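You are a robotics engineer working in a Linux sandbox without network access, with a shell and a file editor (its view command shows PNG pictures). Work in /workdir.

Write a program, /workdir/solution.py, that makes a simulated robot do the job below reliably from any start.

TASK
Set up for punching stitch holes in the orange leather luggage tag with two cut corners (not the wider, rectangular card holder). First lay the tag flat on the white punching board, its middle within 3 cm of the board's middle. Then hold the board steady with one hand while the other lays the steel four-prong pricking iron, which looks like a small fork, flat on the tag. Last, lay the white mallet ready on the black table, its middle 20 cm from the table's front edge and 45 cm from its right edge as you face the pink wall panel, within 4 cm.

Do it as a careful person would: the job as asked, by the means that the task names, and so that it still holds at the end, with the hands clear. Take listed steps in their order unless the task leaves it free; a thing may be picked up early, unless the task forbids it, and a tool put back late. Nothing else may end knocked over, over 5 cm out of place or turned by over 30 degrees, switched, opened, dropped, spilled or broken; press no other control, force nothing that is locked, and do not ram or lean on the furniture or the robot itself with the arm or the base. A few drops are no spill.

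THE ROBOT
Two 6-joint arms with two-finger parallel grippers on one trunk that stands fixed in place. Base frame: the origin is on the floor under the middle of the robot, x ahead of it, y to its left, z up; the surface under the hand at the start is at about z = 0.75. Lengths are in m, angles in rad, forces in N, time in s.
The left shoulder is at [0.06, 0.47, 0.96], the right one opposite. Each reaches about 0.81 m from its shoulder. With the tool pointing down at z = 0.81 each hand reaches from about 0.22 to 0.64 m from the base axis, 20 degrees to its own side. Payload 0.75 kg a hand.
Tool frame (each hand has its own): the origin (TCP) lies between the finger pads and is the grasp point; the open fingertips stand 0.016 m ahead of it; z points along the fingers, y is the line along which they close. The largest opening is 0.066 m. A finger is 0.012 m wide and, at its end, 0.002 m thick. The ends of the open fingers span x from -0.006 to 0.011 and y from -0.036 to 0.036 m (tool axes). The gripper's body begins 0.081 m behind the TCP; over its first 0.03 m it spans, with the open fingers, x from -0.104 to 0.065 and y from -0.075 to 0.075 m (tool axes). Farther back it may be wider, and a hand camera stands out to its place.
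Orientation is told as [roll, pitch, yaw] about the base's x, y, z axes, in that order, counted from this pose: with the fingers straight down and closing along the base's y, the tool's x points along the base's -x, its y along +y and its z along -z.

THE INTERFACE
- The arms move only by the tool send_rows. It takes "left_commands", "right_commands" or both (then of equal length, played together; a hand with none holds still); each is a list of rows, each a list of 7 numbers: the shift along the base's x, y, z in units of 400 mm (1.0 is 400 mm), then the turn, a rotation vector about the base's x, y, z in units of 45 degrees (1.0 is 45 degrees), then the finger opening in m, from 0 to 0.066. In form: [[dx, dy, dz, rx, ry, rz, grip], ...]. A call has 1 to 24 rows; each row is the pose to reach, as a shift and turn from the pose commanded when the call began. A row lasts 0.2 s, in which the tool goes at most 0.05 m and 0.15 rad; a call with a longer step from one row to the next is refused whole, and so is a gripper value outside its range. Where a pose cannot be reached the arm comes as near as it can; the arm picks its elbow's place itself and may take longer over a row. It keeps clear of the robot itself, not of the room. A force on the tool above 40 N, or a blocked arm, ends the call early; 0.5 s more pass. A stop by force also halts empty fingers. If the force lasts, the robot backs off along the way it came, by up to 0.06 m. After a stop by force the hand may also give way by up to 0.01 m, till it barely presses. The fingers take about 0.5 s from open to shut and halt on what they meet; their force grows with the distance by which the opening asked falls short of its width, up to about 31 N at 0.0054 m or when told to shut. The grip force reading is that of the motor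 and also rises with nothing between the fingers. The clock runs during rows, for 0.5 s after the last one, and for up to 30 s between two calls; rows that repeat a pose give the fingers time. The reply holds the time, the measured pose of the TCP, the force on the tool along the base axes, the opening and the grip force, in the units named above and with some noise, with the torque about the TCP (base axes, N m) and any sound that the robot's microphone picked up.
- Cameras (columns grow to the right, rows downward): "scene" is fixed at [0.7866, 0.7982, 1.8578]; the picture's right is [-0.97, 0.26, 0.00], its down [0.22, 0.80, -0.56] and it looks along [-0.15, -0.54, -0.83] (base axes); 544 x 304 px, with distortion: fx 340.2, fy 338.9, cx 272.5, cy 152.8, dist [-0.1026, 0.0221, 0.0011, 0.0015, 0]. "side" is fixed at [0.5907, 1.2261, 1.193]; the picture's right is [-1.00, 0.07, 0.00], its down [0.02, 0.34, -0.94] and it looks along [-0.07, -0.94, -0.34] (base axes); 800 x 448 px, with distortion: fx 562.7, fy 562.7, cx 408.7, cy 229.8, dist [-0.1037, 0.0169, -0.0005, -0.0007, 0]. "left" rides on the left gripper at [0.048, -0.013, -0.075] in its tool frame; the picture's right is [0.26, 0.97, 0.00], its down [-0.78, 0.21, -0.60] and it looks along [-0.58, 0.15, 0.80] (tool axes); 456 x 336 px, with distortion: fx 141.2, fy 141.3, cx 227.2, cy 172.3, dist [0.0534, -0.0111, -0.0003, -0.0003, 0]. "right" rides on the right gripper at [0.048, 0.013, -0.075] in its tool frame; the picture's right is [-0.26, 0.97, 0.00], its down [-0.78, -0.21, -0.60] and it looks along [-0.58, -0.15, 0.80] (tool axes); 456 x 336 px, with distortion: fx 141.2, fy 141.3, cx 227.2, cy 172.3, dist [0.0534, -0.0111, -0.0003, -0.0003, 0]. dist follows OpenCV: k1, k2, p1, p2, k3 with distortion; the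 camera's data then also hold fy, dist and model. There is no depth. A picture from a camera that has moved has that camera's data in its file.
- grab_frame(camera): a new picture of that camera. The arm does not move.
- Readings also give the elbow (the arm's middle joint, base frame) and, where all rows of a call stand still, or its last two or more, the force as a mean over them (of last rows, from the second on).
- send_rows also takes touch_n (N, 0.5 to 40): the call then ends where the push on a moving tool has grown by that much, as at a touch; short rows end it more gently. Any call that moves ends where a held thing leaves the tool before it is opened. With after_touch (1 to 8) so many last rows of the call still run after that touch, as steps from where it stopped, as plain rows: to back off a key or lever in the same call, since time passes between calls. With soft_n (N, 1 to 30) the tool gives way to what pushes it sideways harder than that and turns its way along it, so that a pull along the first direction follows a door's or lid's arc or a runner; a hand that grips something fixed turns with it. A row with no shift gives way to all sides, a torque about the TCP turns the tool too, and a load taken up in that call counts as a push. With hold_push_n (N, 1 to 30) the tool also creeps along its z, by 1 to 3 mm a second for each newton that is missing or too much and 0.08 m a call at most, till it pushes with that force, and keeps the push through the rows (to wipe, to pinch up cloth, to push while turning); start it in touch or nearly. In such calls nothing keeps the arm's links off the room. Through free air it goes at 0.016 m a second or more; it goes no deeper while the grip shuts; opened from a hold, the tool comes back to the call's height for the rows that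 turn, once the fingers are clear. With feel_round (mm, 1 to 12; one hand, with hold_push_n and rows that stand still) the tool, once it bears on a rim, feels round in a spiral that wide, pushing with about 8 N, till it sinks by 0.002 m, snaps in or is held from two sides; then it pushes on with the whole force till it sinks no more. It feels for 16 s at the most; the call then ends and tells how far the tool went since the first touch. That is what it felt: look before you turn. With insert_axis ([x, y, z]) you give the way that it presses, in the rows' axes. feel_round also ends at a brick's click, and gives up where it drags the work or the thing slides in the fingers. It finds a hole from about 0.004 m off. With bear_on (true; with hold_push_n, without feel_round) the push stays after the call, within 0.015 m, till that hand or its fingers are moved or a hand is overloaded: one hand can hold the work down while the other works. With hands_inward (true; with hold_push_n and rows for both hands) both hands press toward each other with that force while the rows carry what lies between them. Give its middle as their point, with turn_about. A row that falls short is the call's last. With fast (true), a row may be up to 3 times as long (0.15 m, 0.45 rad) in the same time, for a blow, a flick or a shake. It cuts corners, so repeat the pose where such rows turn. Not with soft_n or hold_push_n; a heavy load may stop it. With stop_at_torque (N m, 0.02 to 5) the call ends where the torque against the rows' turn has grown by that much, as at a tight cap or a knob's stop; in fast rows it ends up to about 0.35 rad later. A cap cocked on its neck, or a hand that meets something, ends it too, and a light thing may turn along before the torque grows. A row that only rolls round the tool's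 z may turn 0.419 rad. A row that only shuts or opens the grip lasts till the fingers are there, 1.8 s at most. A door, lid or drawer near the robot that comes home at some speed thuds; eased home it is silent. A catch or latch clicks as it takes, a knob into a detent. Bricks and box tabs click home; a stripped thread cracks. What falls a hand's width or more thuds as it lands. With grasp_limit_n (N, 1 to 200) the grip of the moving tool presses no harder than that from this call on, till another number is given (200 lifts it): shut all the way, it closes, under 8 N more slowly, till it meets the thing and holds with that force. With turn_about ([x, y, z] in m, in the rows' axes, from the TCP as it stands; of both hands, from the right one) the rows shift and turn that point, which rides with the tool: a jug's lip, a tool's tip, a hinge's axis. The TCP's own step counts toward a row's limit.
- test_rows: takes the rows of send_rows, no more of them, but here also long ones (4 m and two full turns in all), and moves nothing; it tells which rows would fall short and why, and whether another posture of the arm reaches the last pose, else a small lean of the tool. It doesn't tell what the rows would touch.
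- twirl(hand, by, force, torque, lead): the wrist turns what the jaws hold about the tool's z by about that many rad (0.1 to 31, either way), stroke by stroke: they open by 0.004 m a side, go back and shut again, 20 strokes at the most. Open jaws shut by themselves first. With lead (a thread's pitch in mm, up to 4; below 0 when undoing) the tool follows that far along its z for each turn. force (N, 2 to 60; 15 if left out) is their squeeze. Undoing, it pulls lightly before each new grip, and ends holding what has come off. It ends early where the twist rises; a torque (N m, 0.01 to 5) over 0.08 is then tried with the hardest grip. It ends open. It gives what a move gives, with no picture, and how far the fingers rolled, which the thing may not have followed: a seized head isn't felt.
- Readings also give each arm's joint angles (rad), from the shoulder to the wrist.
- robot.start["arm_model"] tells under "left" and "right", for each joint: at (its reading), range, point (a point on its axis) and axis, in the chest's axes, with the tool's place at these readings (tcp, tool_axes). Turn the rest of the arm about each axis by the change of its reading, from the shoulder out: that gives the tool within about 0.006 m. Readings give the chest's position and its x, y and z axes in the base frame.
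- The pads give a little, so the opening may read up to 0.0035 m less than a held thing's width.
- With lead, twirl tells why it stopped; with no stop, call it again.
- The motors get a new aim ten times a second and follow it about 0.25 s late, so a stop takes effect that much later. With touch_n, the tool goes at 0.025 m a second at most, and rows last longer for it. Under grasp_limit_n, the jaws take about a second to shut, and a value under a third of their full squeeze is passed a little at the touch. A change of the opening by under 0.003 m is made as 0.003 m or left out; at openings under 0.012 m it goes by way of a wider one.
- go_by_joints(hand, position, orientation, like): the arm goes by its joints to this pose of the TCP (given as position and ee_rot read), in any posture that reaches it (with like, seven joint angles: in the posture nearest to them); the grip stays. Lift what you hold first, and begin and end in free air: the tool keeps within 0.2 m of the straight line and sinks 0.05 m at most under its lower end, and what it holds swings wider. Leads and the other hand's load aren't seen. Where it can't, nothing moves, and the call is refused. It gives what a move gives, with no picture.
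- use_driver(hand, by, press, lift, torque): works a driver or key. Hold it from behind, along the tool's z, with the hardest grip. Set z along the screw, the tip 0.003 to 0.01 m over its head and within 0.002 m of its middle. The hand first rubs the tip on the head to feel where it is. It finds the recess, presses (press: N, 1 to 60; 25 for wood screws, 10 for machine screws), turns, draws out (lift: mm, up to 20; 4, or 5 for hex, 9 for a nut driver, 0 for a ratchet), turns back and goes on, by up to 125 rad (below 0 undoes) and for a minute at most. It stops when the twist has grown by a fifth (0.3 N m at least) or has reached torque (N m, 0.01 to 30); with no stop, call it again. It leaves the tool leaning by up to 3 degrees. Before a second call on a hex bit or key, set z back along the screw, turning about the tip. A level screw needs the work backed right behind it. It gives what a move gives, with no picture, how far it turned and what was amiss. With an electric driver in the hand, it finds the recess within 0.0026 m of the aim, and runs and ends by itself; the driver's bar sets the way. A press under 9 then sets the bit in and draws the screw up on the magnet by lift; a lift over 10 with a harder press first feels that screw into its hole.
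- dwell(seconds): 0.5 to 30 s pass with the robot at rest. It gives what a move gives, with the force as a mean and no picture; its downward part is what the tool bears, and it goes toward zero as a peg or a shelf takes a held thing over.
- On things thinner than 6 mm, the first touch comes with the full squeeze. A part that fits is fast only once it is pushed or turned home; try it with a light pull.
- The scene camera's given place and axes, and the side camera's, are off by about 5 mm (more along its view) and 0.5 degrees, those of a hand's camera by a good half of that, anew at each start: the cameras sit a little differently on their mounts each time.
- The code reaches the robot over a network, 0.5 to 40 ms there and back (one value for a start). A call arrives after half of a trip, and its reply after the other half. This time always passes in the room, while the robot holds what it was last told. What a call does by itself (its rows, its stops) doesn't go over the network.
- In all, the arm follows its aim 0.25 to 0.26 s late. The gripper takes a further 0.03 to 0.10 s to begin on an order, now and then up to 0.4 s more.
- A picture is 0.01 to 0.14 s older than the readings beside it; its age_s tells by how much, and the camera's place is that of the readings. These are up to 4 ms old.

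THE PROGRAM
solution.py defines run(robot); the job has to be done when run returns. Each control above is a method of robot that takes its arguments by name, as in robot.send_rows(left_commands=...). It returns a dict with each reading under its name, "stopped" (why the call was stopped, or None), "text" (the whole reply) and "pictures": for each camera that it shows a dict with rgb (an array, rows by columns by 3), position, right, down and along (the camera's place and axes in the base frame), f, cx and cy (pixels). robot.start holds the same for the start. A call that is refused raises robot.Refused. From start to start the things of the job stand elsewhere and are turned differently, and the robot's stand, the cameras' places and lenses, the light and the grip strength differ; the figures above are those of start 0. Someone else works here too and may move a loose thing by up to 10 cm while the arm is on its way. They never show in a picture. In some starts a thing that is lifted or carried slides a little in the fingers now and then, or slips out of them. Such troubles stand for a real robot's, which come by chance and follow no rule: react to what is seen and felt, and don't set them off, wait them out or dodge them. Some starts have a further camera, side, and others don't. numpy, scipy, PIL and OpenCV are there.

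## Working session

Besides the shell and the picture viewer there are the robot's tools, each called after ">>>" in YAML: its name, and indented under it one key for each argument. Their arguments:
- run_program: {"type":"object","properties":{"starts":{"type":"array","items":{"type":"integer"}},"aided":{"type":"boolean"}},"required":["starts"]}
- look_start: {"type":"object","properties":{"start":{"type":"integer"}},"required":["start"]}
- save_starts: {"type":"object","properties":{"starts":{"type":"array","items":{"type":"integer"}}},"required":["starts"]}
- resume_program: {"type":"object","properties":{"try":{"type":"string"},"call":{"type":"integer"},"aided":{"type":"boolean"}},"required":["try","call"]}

Start 0 reads:
time: 0.0
left_position: [0.3407, 0.0972, 0.9999]
left_ee_rot: [0.011, 0.007, 0.0]
left_contact_force: [0.2, -0.7, 0.1]
left_torque: [0.0, 0.03, -0.01]
left_finger_gap: 0.066
left_finger_force: 0.0
left_joint angles: [0.925, 0.391, 0.0, 1.23, 0.0, 1.534, 0.925]
left_elbow: [0.1621, 0.3349, 1.215]
right_position: [0.3849, -0.1626, 0.9709]
right_ee_rot: [-0.009, 0.009, 0.0]
right_contact_force: [0.2, 0.5, 0.6]
right_torque: [-0.01, -0.01, 0.01]
right_finger_gap: 0.066
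right_finger_force: 0.0
right_joint angles: [0.757, 0.333, 0.0, 1.415, 0.0, 1.405, 0.756]
right_elbow: [0.172, -0.3639, 1.2242]
chest position: [-0.0001, 0.0001, 0.96]
chest axes: [[1.0, -0.0002, 0.0], [0.0002, 1.0, 0.0], [0.0, 0.0, 1.0]]
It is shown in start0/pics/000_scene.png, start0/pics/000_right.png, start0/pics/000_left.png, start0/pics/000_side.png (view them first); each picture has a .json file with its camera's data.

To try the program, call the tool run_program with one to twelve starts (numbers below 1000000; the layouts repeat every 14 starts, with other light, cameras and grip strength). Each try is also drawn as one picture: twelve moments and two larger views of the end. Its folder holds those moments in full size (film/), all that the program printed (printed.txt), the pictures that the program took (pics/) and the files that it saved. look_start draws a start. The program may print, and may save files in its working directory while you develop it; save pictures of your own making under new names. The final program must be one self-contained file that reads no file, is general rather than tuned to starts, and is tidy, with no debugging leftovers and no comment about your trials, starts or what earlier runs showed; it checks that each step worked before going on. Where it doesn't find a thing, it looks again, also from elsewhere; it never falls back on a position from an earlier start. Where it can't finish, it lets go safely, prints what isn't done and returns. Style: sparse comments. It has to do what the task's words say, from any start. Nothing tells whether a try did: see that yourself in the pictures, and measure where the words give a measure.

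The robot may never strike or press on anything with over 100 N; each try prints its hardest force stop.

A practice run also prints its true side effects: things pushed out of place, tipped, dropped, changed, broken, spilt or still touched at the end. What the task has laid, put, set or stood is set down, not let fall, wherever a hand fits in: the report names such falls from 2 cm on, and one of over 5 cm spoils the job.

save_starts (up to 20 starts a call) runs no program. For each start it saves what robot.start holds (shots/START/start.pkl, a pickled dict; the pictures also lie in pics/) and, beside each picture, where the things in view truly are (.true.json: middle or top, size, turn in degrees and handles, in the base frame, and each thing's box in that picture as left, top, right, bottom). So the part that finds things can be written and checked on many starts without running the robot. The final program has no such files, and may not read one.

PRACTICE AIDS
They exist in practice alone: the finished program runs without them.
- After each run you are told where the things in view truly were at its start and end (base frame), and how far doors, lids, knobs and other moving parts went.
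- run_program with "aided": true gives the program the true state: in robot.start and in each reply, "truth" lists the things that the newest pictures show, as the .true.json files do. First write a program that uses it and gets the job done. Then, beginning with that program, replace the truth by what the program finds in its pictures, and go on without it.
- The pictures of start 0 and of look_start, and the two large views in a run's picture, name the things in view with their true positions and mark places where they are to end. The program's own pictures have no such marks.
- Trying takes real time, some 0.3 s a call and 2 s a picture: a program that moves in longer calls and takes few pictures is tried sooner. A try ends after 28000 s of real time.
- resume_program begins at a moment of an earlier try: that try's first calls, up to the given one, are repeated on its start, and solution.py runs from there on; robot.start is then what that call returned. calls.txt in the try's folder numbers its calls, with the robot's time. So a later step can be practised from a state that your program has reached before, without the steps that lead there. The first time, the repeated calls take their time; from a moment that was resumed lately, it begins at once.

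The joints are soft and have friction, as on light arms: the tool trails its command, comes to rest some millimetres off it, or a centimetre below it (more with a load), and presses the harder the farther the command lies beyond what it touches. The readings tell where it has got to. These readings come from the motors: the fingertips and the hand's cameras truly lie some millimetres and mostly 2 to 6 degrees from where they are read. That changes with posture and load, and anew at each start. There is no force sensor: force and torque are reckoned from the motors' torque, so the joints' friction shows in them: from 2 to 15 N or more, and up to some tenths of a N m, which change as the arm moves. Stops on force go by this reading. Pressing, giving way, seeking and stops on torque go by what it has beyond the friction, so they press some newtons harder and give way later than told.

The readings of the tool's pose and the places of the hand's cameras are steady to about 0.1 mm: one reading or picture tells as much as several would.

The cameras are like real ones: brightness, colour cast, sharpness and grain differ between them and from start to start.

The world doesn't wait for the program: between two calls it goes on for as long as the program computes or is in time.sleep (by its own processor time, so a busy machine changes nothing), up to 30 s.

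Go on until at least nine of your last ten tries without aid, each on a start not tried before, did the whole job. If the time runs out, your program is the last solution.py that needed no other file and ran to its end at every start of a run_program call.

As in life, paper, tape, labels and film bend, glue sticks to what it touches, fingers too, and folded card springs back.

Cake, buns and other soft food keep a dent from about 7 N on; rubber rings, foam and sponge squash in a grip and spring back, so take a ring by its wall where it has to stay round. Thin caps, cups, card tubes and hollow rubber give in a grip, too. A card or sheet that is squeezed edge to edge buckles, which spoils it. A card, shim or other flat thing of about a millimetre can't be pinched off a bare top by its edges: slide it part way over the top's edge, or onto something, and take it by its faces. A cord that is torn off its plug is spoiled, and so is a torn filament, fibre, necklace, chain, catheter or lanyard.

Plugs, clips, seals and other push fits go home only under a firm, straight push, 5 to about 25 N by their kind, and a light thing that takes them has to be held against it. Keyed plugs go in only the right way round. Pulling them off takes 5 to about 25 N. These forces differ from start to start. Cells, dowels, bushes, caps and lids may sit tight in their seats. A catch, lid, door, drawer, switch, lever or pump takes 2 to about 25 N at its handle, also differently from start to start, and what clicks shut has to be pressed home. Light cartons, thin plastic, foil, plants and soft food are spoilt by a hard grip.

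```bash
cd /workdir; ls -laR . | head -50; for f in start0/pics/*.json; do echo $f; cat $f; echo; done; nproc; free -g; python3 -c "import cv2,scipy,numpy,sys;print(cv2.__version__,scipy.__version__,numpy.__version__,sys.version)"; pip list 2>/dev/null
```

```text
.:
total 16
drwxr-xr-x  4 agent agent 4096 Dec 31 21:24 .
drwxr-xr-x 22 root  root  4096 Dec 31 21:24 ..
drwxr-xr-x  2 agent agent 4096 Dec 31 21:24 pics
drwxr-xr-x  3 agent agent 4096 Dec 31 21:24 start0

./pics:
total 8
drwxr-xr-x 2 agent agent 4096 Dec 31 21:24 .
drwxr-xr-x 4 agent agent 4096 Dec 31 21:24 ..

./start0:
total 12
drwxr-xr-x 3 agent agent 4096 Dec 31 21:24 .
drwxr-xr-x 4 agent agent 4096 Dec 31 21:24 ..
drwxr-xr-x 2 agent agent 4096 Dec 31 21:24 pics

./start0/pics:
total 1152
drwxr-xr-x 2 agent agent   4096 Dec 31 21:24 .
drwxr-xr-x 3 agent agent   4096 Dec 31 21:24 ..
-rw-r--r-- 1 agent agent    275 Jan  1  1970 000_left.json
-rw-r--r-- 1 agent agent 191152 Jan  1  1970 000_left.png
-rw-r--r-- 1 agent agent    277 Jan  1  1970 000_right.json
-rw-r--r-- 1 agent agent 224128 Jan  1  1970 000_right.png
-rw-r--r-- 1 agent agent    276 Jan  1  1970 000_scene.json
-rw-r--r-- 1 agent agent 242649 Jan  1  1970 000_scene.png
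-rw-r--r-- 1 agent agent    274 Jan  1  1970 000_side.json
-rw-r--r-- 1 agent agent 490941 Jan  1  1970 000_side.png
start0/pics/000_left.json
{"position": [0.2929, 0.0841, 1.0743], "right": [-0.2563, 0.9666, 0.0124], "down": [0.7794, 0.199, 0.594], "along": [0.5717, 0.162, -0.8043], "f": 141.2, "cx": 227.2, "cy": 172.3, "fy": 141.3, "dist": [0.0534, -0.0111, -0.0003, -0.0003, 0], "model": "radial", "age_s": 0.079}
start0/pics/000_right.json
{"position": [0.337, -0.1495, 1.0458], "right": [0.255, 0.9669, -0.0089], "down": [0.7804, -0.2002, 0.5924], "along": [0.571, -0.158, -0.8055], "f": 141.2, "cx": 227.2, "cy": 172.3, "fy": 141.3, "dist": [0.0534, -0.0111, -0.0003, -0.0003, 0], "model": "radial", "age_s": 0.076}
start0/pics/000_scene.json
{"position": [0.7866, 0.7982, 1.8578], "right": [-0.9652, 0.2614, 0.0], "down": [0.2163, 0.7989, -0.5612], "along": [-0.1467, -0.5417, -0.8277], "f": 340.2, "cx": 272.5, "cy": 152.8, "fy": 338.9, "dist": [-0.1026, 0.0221, 0.0011, 0.0015, 0], "model": "radial", "age_s": 0.087}
start0/pics/000_side.json
{"position": [0.5907, 1.2261, 1.193], "right": [-0.9976, 0.07, 0.0], "down": [0.024, 0.3427, -0.9391], "along": [-0.0657, -0.9368, -0.3435], "f": 562.7, "cx": 408.7, "cy": 229.8, "fy": 562.7, "dist": [-0.1037, 0.0169, -0.0005, -0.0007, 0], "model": "radial", "age_s": 0.086}
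2
               total        used        free      shared  buff/cache   available
Mem:               3           0           3           0           0           3
Swap:              0           0           0
4.12.0 1.16.1 2.3.5 3.13.15 (main, Aug  5 2026, 12:25:43) [GCC 15.3.0]
```

View /workdir/start0/pics/000_scene.png

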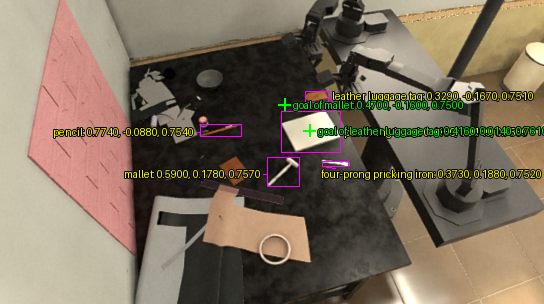

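View /workdir/start0/pics/000_right.png

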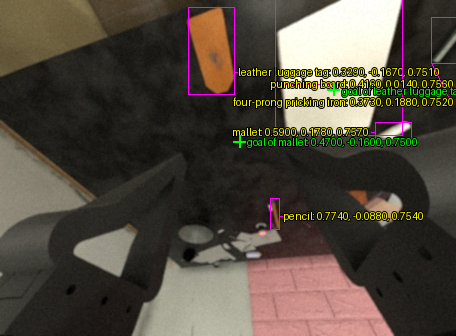

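View /workdir/start0/pics/000_left.png

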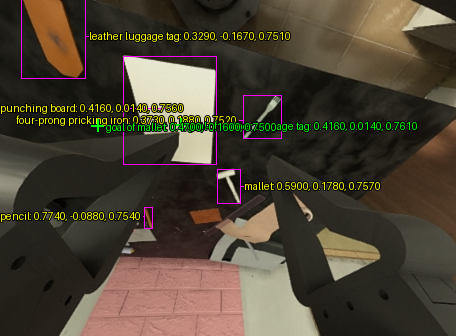

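View /workdir/start0/pics/000_side.png

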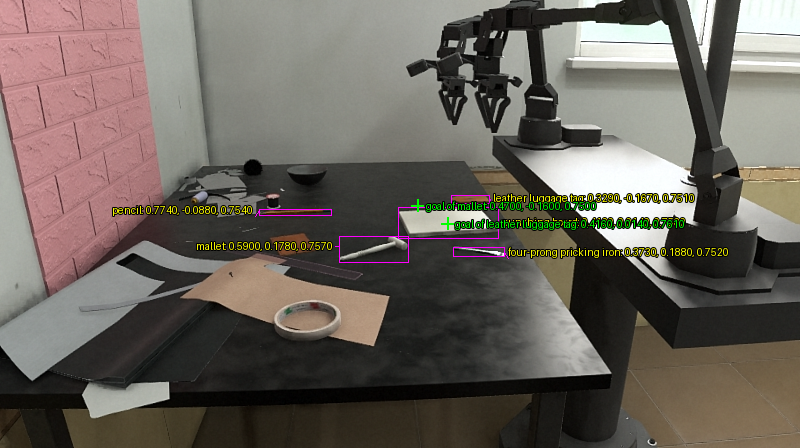

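>>> save_starts:
  starts: [0,1,2,3,4,5,6,7,8,9,10,11,12,13,14,15,16,17,18,19]

```text
shots/0: start.pkl, pics/000_scene.true.json, pics/000_right.true.json, pics/000_left.true.json, pics/000_side.true.json
shots/1: start.pkl, pics/000_scene.true.json, pics/000_right.true.json, pics/000_left.true.json, pics/000_side.true.json
shots/2: start.pkl, pics/000_scene.true.json, pics/000_right.true.json, pics/000_left.true.json, pics/000_side.true.json
shots/3: start.pkl, pics/000_scene.true.json, pics/000_right.true.json, pics/000_left.true.json, pics/000_side.true.json
shots/4: start.pkl, pics/000_scene.true.json, pics/000_right.true.json, pics/000_left.true.json, pics/000_side.true.json
shots/5: start.pkl, pics/000_scene.true.json, pics/000_right.true.json, pics/000_left.true.json, pics/000_side.true.json
shots/6: start.pkl, pics/000_scene.true.json, pics/000_right.true.json, pics/000_left.true.json, pics/000_side.true.json
shots/7: start.pkl, pics/000_scene.true.json, pics/000_right.true.json, pics/000_left.true.json, pics/000_side.true.json
shots/8: start.pkl, pics/000_scene.true.json, pics/000_right.true.json, pics/000_left.true.json, pics/000_side.true.json
shots/9: start.pkl, pics/000_scene.true.json, pics/000_right.true.json, pics/000_left.true.json, pics/000_side.true.json
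shots/10: start.pkl, pics/000_scene.true.json, pics/000_right.true.json, pics/000_left.true.json, pics/000_side.true.json
shots/11: start.pkl, pics/000_scene.true.json, pics/000_right.true.json, pics/000_left.true.json, pics/000_side.true.json
shots/12: start.pkl, pics/000_scene.true.json, pics/000_right.true.json, pics/000_left.true.json, pics/000_side.true.json
shots/13: start.pkl, pics/000_scene.true.json, pics/000_right.true.json, pics/000_left.true.json, pics/000_side.true.json
shots/14: start.pkl, pics/000_scene.true.json, pics/000_right.true.json, pics/000_left.true.json, pics/000_side.true.json
shots/15: start.pkl, pics/000_scene.true.json, pics/000_right.true.json, pics/000_left.true.json, pics/000_side.true.json
shots/16: start.pkl, pics/000_scene.true.json, pics/000_right.true.json, pics/000_left.true.json, pics/000_side.true.json
shots/17: start.pkl, pics/000_scene.true.json, pics/000_right.true.json, pics/000_left.true.json, pics/000_side.true.json
shots/18: start.pkl, pics/000_scene.true.json, pics/000_right.true.json, pics/000_left.true.json, pics/000_side.true.json
shots/19: start.pkl, pics/000_scene.true.json, pics/000_right.true.json, pics/000_left.true.json, pics/000_side.true.json
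```

```bash
cd /workdir; ls shots/0 shots/0/pics; cat shots/0/pics/000_scene.true.json; echo; python3 -c "
import pickle
d=pickle.load(open('shots/0/start.pkl','rb'))
for k,v in d.items():
    if k=='pictures':
        for c,p in v.items(): print(c,{a:(b if a!='rgb' else b.shape) for a,b in p.items()})
    else: print(k,repr(v))
"
```

```text
shots/0:
pics
start.pkl

shots/0/pics:
000_left.json
000_left.png
000_left.true.json
000_right.json
000_right.png
000_right.true.json
000_scene.json
000_scene.png
000_scene.true.json
000_side.json
000_side.png
000_side.true.json
{"time_s": 0.0, "things": [{"name": "leather luggage tag", "centre": [0.329, -0.167, 0.751], "size": [0.095, 0.05, 0.003], "yaw": 0.0, "tilt": 0, "foot_top_z": [0.75, 0.753], "box": [305, 91, 328, 102]}, {"name": "punching board", "top": [0.416, 0.014, 0.761], "size": [0.14, 0.19], "yaw": 96.0}, {"name": "punching board", "centre": [0.416, 0.014, 0.756], "size": [0.2, 0.15, 0.012], "yaw": -174.0, "tilt": 0, "foot_top_z": [0.75, 0.762], "box": [281, 111, 340, 152]}, {"name": "four-prong pricking iron", "centre": [0.373, 0.188, 0.752], "size": [0.105, 0.014, 0.005], "yaw": -24.0, "tilt": 0, "foot_top_z": [0.75, 0.755], "box": [322, 161, 348, 166]}, {"name": "mallet", "centre": [0.59, 0.178, 0.757], "size": [0.145, 0.051, 0.017], "yaw": 31.0, "tilt": 2, "foot_top_z": [0.746, 0.767], "box": [267, 157, 299, 186]}, {"name": "black work table", "top": [0.71, 0.008, 0.75], "size": [1.18, 0.84], "yaw": -90.0}, {"name": "pencil", "centre": [0.774, -0.088, 0.754], "size": [0.176, 0.008, 0.007], "yaw": -176.0, "tilt": 0, "foot_top_z": [0.75, 0.757], "box": [200, 124, 241, 136]}]}
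stopped None
text 'time: 0.0\nleft_position: [0.3407, 0.0972, 0.9999]\nleft_ee_rot: [0.011, 0.007, 0.0]\nleft_contact_force: [0.2, -0.7, 0.1]\nleft_torque: [0.0, 0.03, -0.01]\nleft_finger_gap: 0.066\nleft_finger_force: 0.0\nleft_joint angles: [0.925, 0.391, 0.0, 1.23, 0.0, 1.534, 0.925]\nleft_elbow: [0.1621, 0.3349, 1.215]\nright_position: [0.3849, -0.1626, 0.9709]\nright_ee_rot: [-0.009, 0.009, 0.0]\nright_contact_force: [0.2, 0.5, 0.6]\nright_torque: [-0.01, -0.01, 0.01]\nright_finger_gap: 0.066\nright_finger_force: 0.0\nright_joint angles: [0.757, 0.333, 0.0, 1.415, 0.0, 1.405, 0.756]\nright_elbow: [0.172, -0.3639, 1.2242]\nchest position: [-0.0001, 0.0001, 0.96]\nchest axes: [[1.0, -0.0002, 0.0], [0.0002, 1.0, 0.0], [0.0, 0.0, 1.0]]'
time 0.0
left_position [0.3407, 0.0972, 0.9999]
left_ee_rot [0.011, 0.007, 0.0]
left_contact_force [0.2, -0.7, 0.1]
left_torque [0.0, 0.03, -0.01]
left_finger_gap 0.066
left_finger_force 0.0
left_joint angles [0.925, 0.391, 0.0, 1.23, 0.0, 1.534, 0.925]
left_elbow [0.1621, 0.3349, 1.215]
right_position [0.3849, -0.1626, 0.9709]
right_ee_rot [-0.009, 0.009, 0.0]
right_contact_force [0.2, 0.5, 0.6]
right_torque [-0.01, -0.01, 0.01]
right_finger_gap 0.066
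right_finger_force 0.0
right_joint angles [0.757, 0.333, 0.0, 1.415, 0.0, 1.405, 0.756]
right_elbow [0.172, -0.3639, 1.2242]
chest position [-0.0001, 0.0001, 0.96]
chest axes [[1.0, -0.0002, 0.0], [0.0002, 1.0, 0.0], [0.0, 0.0, 1.0]]
scene {'position': array([0.7866, 0.7982, 1.8578]), 'right': array([-0.9652,  0.2614,  0.    ]), 'down': array([ 0.2163,  0.7989, -0.5612]), 'along': array([-0.1467, -0.5417, -0.8277]), 'f': 340.2, 'cx': 272.5, 'cy': 152.8, 'fy': 338.9, 'dist': array([-0.1026,  0.0221,  0.0011,  0.0015,  0.    ]), 'model': 'radial', 'age_s': 0.087, 'rgb': (304, 544, 3)}
right {'position': array([ 0.337 , -0.1495,  1.0458]), 'right': array([ 0.255 ,  0.9669, -0.0089]), 'down': array([ 0.7804, -0.2002,  0.5924]), 'along': array([ 0.571 , -0.158 , -0.8055]), 'f': 141.2, 'cx': 227.2, 'cy': 172.3, 'fy': 141.3, 'dist': array([ 0.0534, -0.0111, -0.0003, -0.0003,  0.    ]), 'model': 'radial', 'age_s': 0.076, 'rgb': (336, 456, 3)}
left {'position': array([0.2929, 0.0841, 1.0743]), 'right': array([-0.2563,  0.9666,  0.0124]), 'down': array([0.7794, 0.199 , 0.594 ]), 'along': array([ 0.5717,  0.162 , -0.8043]), 'f': 141.2, 'cx': 227.2, 'cy': 172.3, 'fy': 141.3, 'dist': array([ 0.0534, -0.0111, -0.0003, -0.0003,  0.    ]), 'model': 'radial', 'age_s': 0.079, 'rgb': (336, 456, 3)}
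side {'position': array([0.5907, 1.2261, 1.193 ]), 'right': array([-0.9976,  0.07  ,  0.    ]), 'down': array([ 0.024 ,  0.3427, -0.9391]), 'along': array([-0.0657, -0.9368, -0.3435]), 'f': 562.7, 'cx': 408.7, 'cy': 229.8, 'fy': 562.7, 'dist': array([-0.1037,  0.0169, -0.0005, -0.0007,  0.    ]), 'model': 'radial', 'age_s': 0.086, 'rgb': (448, 800, 3)}
arm_model {'left': {'at': [0.9259, 0.39095, 0.0, 1.23028, -0.00017, 1.53345, 0.92502], 'range': [[-3.05433, 3.05433], [-1.81514, 1.22173], [0.0, 0.0], [0.03491, 3.10669], [-3.05433, 3.05433], [-1.8326, 2.19911], [-3.05433, 3.05433]], 'point': [[0.06, 0.47, -0.048], [0.06, 0.47, 0.0], [0.06, 0.47, 0.0], [0.1618, 0.3346, 0.2547], [0.2819, 0.175, 0.2446], [0.3419, 0.0952, 0.2395], [0.3411, 0.0963, 0.1348]], 'axis': [[0.0, 0.0, -1.0], [0.7992, 0.6011, 0.0], [0.0, 0.0, 0.0], [0.7992, 0.6011, 0.0], [-0.6004, 0.7981, 0.0504], [0.7992, 0.6011, 0.0001], [0.0078, -0.0105, 0.9999]], 'slides': [False, False, False, False, False, False, False], 'tcp': [0.3405, 0.0973, 0.0398], 'tool_axes': [[-1.0, 0.0, 0.007], [0.0, 0.9999, 0.0105], [-0.007, 0.0105, -0.9999]]}, 'right': {'at': [0.75765, 0.33353, 0.0, 1.41546, 0.00035, 1.40464, 0.75608], 'range': [[-3.05433, 3.05433], [-1.81514, 1.22173], [0.0, 0.0], [0.03491, 3.10669], [-3.05433, 3.05433], [-1.8326, 2.19911], [-3.05433, 3.05433]], 'point': [[0.06, -0.47, -0.0481], [0.06, -0.47, 0.0], [0.06, -0.47, 0.0], [0.1722, -0.3638, 0.264], [0.3152, -0.2285, 0.2285], [0.3867, -0.1609, 0.2108], [0.3858, -0.1618, 0.106]], 'axis': [[0.0, 0.0, 1.0], [-0.6872, 0.7264, 0.0], [0.0, 0.0, 0.0], [-0.6872, 0.7264, 0.0], [0.7149, 0.6764, -0.1773], [-0.6872, 0.7265, 0.0003], [-0.009, -0.0081, -0.9999]], 'slides': [False, False, False, False, False, False, False], 'tcp': [0.385, -0.1625, 0.011], 'tool_axes': [[-1.0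, -0.0008, 0.0083], [-0.0009, 1.0, -0.0081], [-0.0082, -0.0081, -0.9999]]}}
```

```bash
cd /workdir; cat > /tmp/m.py <<'E'
import pickle,numpy as np,cv2
for cam in ['scene','side','left','right']:
    ims=[]
    for s in range(20):
        d=pickle.load(open(f'shots/{s}/start.pkl','rb'))
        if cam in d['pictures']:
            im=d['pictures'][cam]['rgb'][:,:,::-1].copy()
            cv2.putText(im,str(s),(5,25),0,0.8,(0,255,0),2)
            ims.append(im)
    print(cam,[i.shape for i in ims])
    ims=[cv2.resize(i,(ims[0].shape[1],ims[0].shape[0])) for i in ims]
    n=3 if cam in('scene','side') else 4
    for k in range(0,len(ims),12):
        sub=ims[k:k+12]
        while len(sub)%n: sub.append(np.zeros_like(ims[0]))
        cv2.imwrite(f'/tmp/m_{cam}_{k//12}.png',np.vstack([np.hstack(sub[i:i+n]) for i in range(0,len(sub),n)]))
E
python3 /tmp/m.py
```

```text
scene [(304, 544, 3), (304, 544, 3), (304, 544, 3), (304, 544, 3), (304, 544, 3), (304, 544, 3), (304, 544, 3), (304, 544, 3), (304, 544, 3), (304, 544, 3), (304, 544, 3), (304, 544, 3), (304, 544, 3), (304, 544, 3), (304, 544, 3), (304, 544, 3), (304, 544, 3), (304, 544, 3), (304, 544, 3), (304, 544, 3)]
side [(448, 800, 3), (448, 800, 3), (448, 800, 3), (448, 800, 3), (448, 800, 3), (448, 800, 3), (448, 800, 3), (448, 800, 3), (448, 800, 3), (448, 800, 3), (448, 800, 3), (448, 800, 3), (448, 800, 3), (448, 800, 3), (448, 800, 3), (448, 800, 3), (448, 800, 3), (448, 800, 3), (448, 800, 3), (448, 800, 3)]
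left [(336, 456, 3), (336, 456, 3), (336, 456, 3), (336, 456, 3), (336, 456, 3), (336, 456, 3), (336, 456, 3), (336, 456, 3), (336, 456, 3), (336, 456, 3), (336, 456, 3), (336, 456, 3), (336, 456, 3), (336, 456, 3), (336, 456, 3), (336, 456, 3), (336, 456, 3), (336, 456, 3), (336, 456, 3), (336, 456, 3)]
right [(336, 456, 3), (336, 456, 3), (336, 456, 3), (336, 456, 3), (336, 456, 3), (336, 456, 3), (336, 456, 3), (336, 456, 3), (336, 456, 3), (336, 456, 3), (336, 456, 3), (336, 456, 3), (336, 456, 3), (336, 456, 3), (336, 456, 3), (336, 456, 3), (336, 456, 3), (336, 456, 3), (336, 456, 3), (336, 456, 3)]
```

View /tmp/m_scene_0.png

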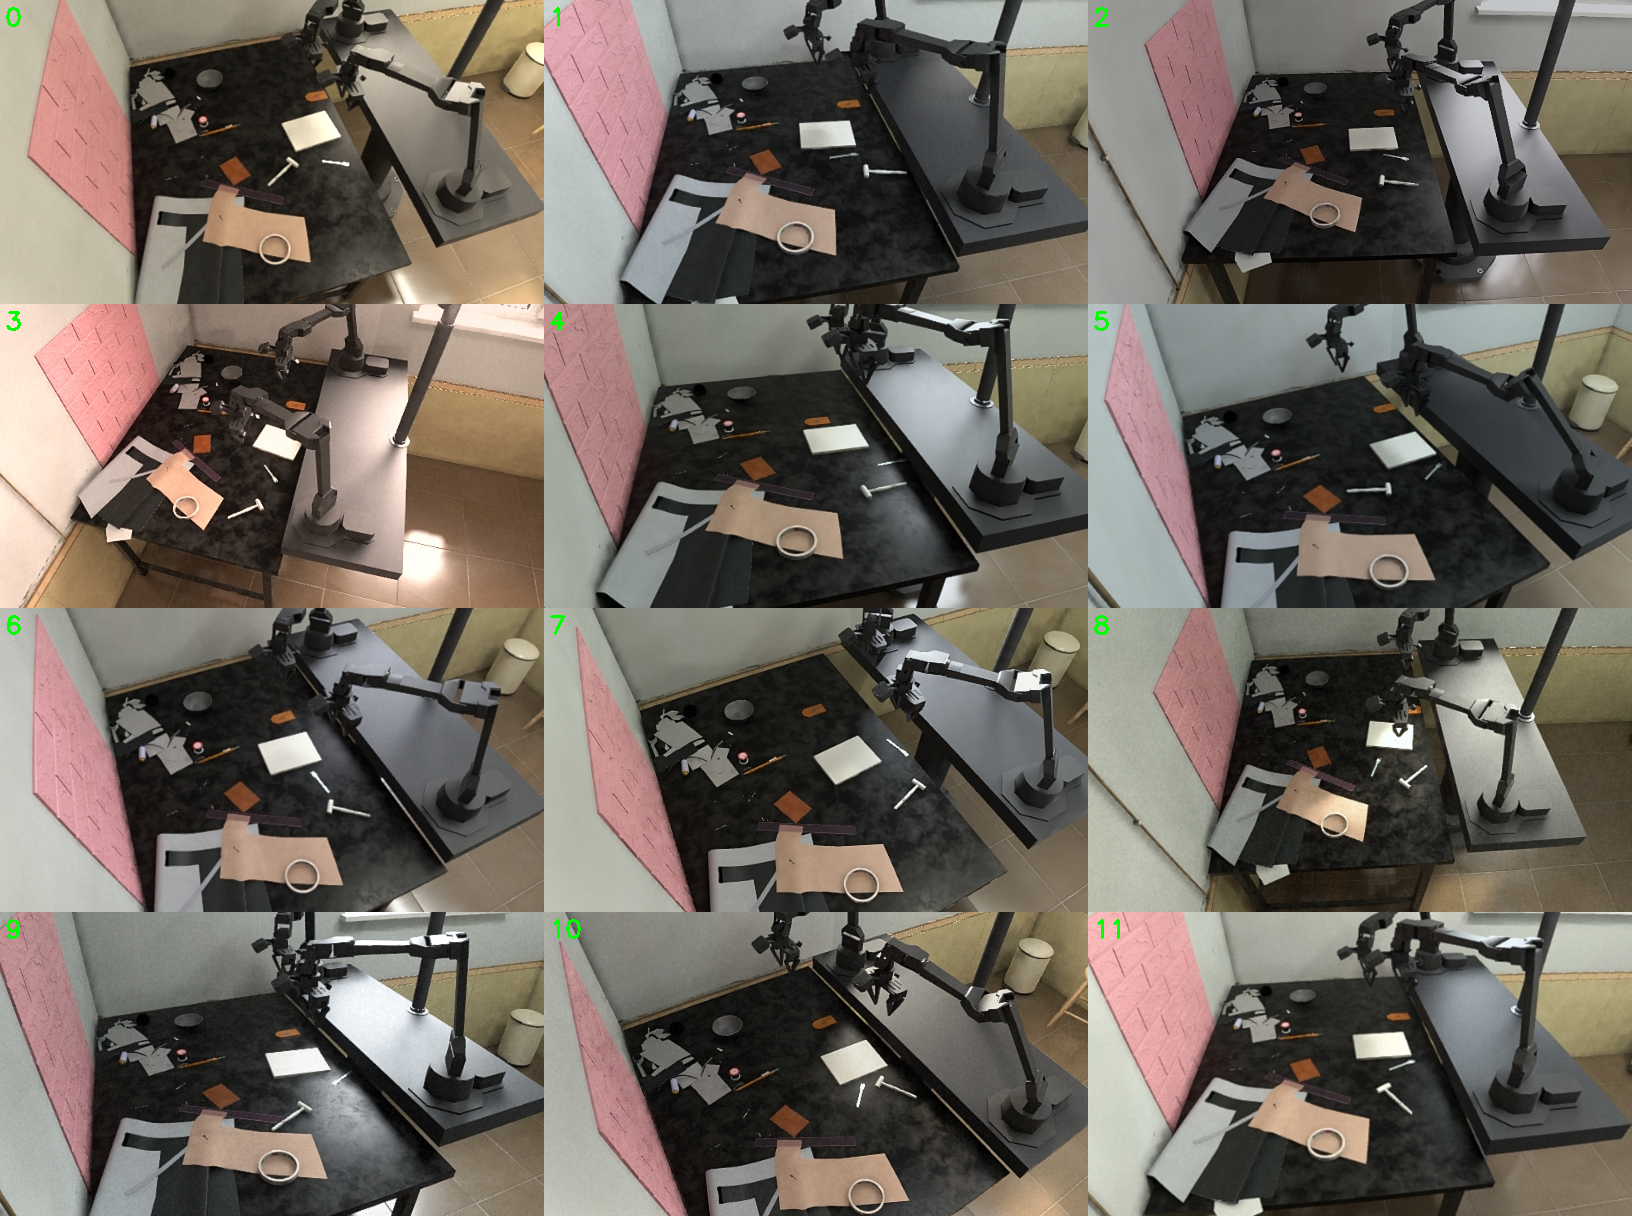

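View /tmp/m_scene_1.png

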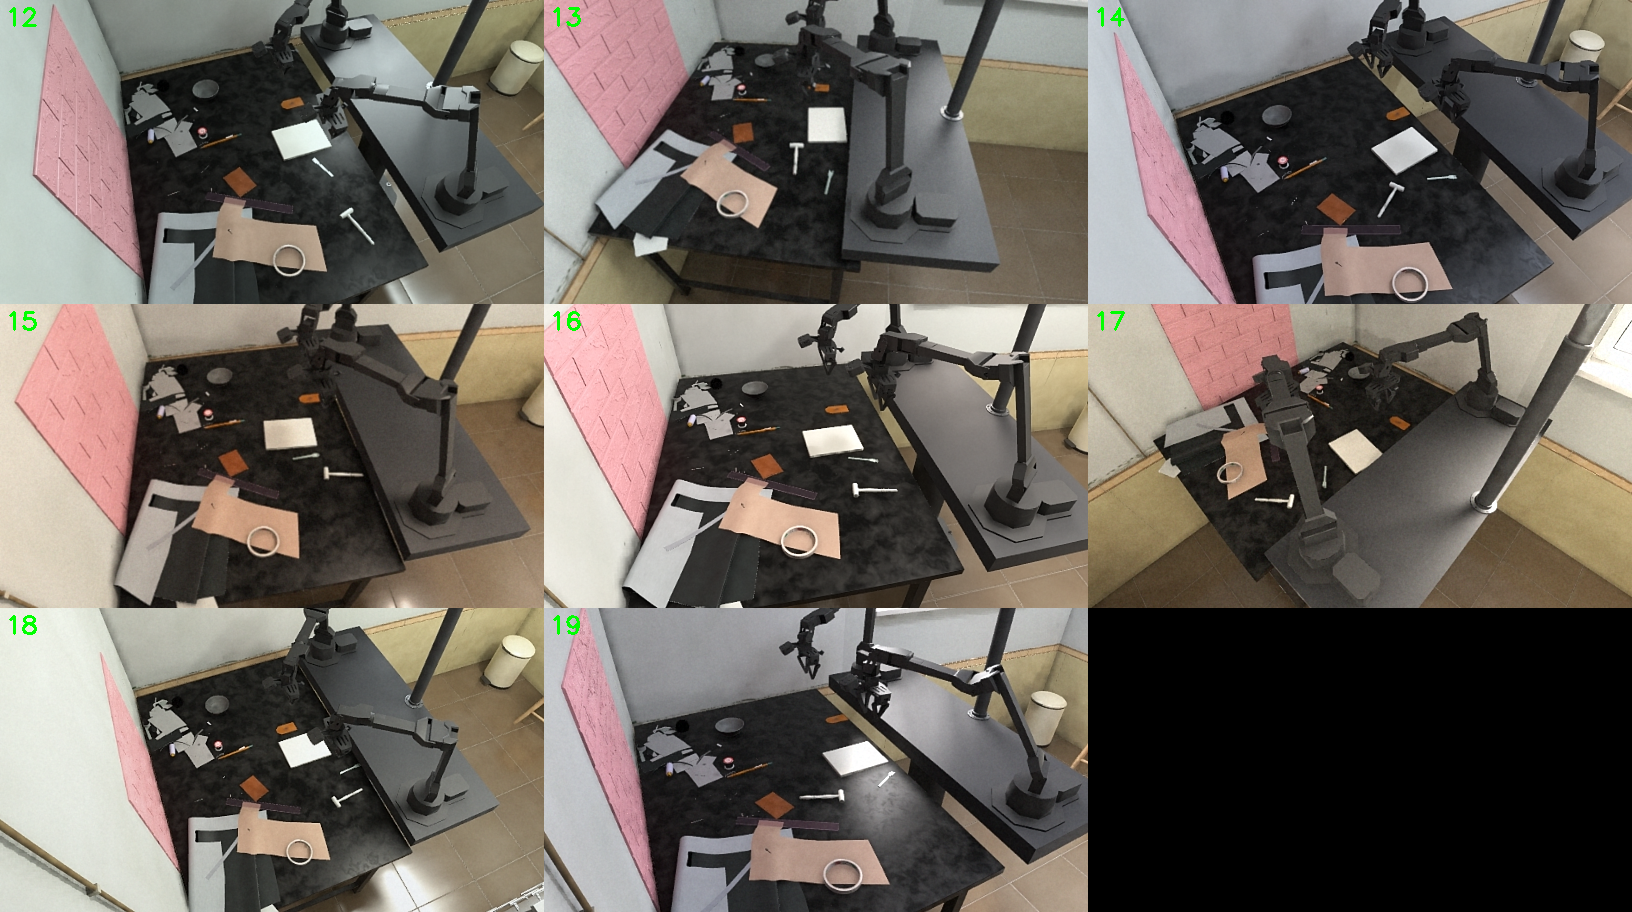

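```bash
cd /workdir; python3 -c "
import json,pickle,glob
for s in range(20):
    d=pickle.load(open(f'shots/{s}/start.pkl','rb'))
    T={}
    for f in glob.glob(f'shots/{s}/pics/*.true.json'):
        for t in json.load(open(f))['things']:
            T[t['name']+('_top' if 'top' in t else '')]=t
    print(s,'L',d['left_position'],'R',d['right_position'],d['chest position'],d['pictures']['scene']['position'])
    for k,t in T.items():
        if k=='punching board_top': continue
        print('    ',k[:22].ljust(22),t.get('centre',t.get('top')),t['size'],t['yaw'],t.get('tilt',''))
"
```

```text
0 L [0.3407, 0.0972, 0.9999] R [0.3849, -0.1626, 0.9709] [-0.0001, 0.0001, 0.96] [0.7866 0.7982 1.8578]
     leather luggage tag    [0.329, -0.167, 0.751] [0.095, 0.05, 0.003] 0.0 0
     punching board         [0.416, 0.014, 0.756] [0.2, 0.15, 0.012] -174.0 0
     four-prong pricking ir [0.373, 0.188, 0.752] [0.105, 0.014, 0.005] -24.0 0
     mallet                 [0.59, 0.178, 0.757] [0.145, 0.051, 0.017] 31.0 2
     black work table_top   [0.71, 0.008, 0.75] [1.18, 0.84] -90.0 
     pencil                 [0.774, -0.088, 0.754] [0.176, 0.008, 0.007] -176.0 0
1 L [0.3326, 0.1205, 1.0149] R [0.423, -0.2084, 0.9684] [-0.0, -0.0001, 0.9599] [0.6276 1.032  1.5865]
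     leather luggage tag    [0.284, -0.183, 0.751] [0.095, 0.05, 0.003] 0.0 0
     punching board         [0.417, 0.012, 0.756] [0.2, 0.15, 0.012] 175.0 0
     four-prong pricking ir [0.377, 0.138, 0.752] [0.105, 0.014, 0.005] 2.0 0
     mallet                 [0.261, 0.245, 0.757] [0.145, 0.051, 0.017] 168.0 2
     black work table_top   [0.61, 0.008, 0.75] [1.18, 0.84] -90.0 Traceback (most recent call last):
  File "<string>", line 12, in <module>
    print('    ',k[:22].ljust(22),t.get('centre',t.get('top')),t['size'],t['yaw'],t.get('tilt',''))
                                                               ~^^^^^^^^
KeyError: 'size'
```

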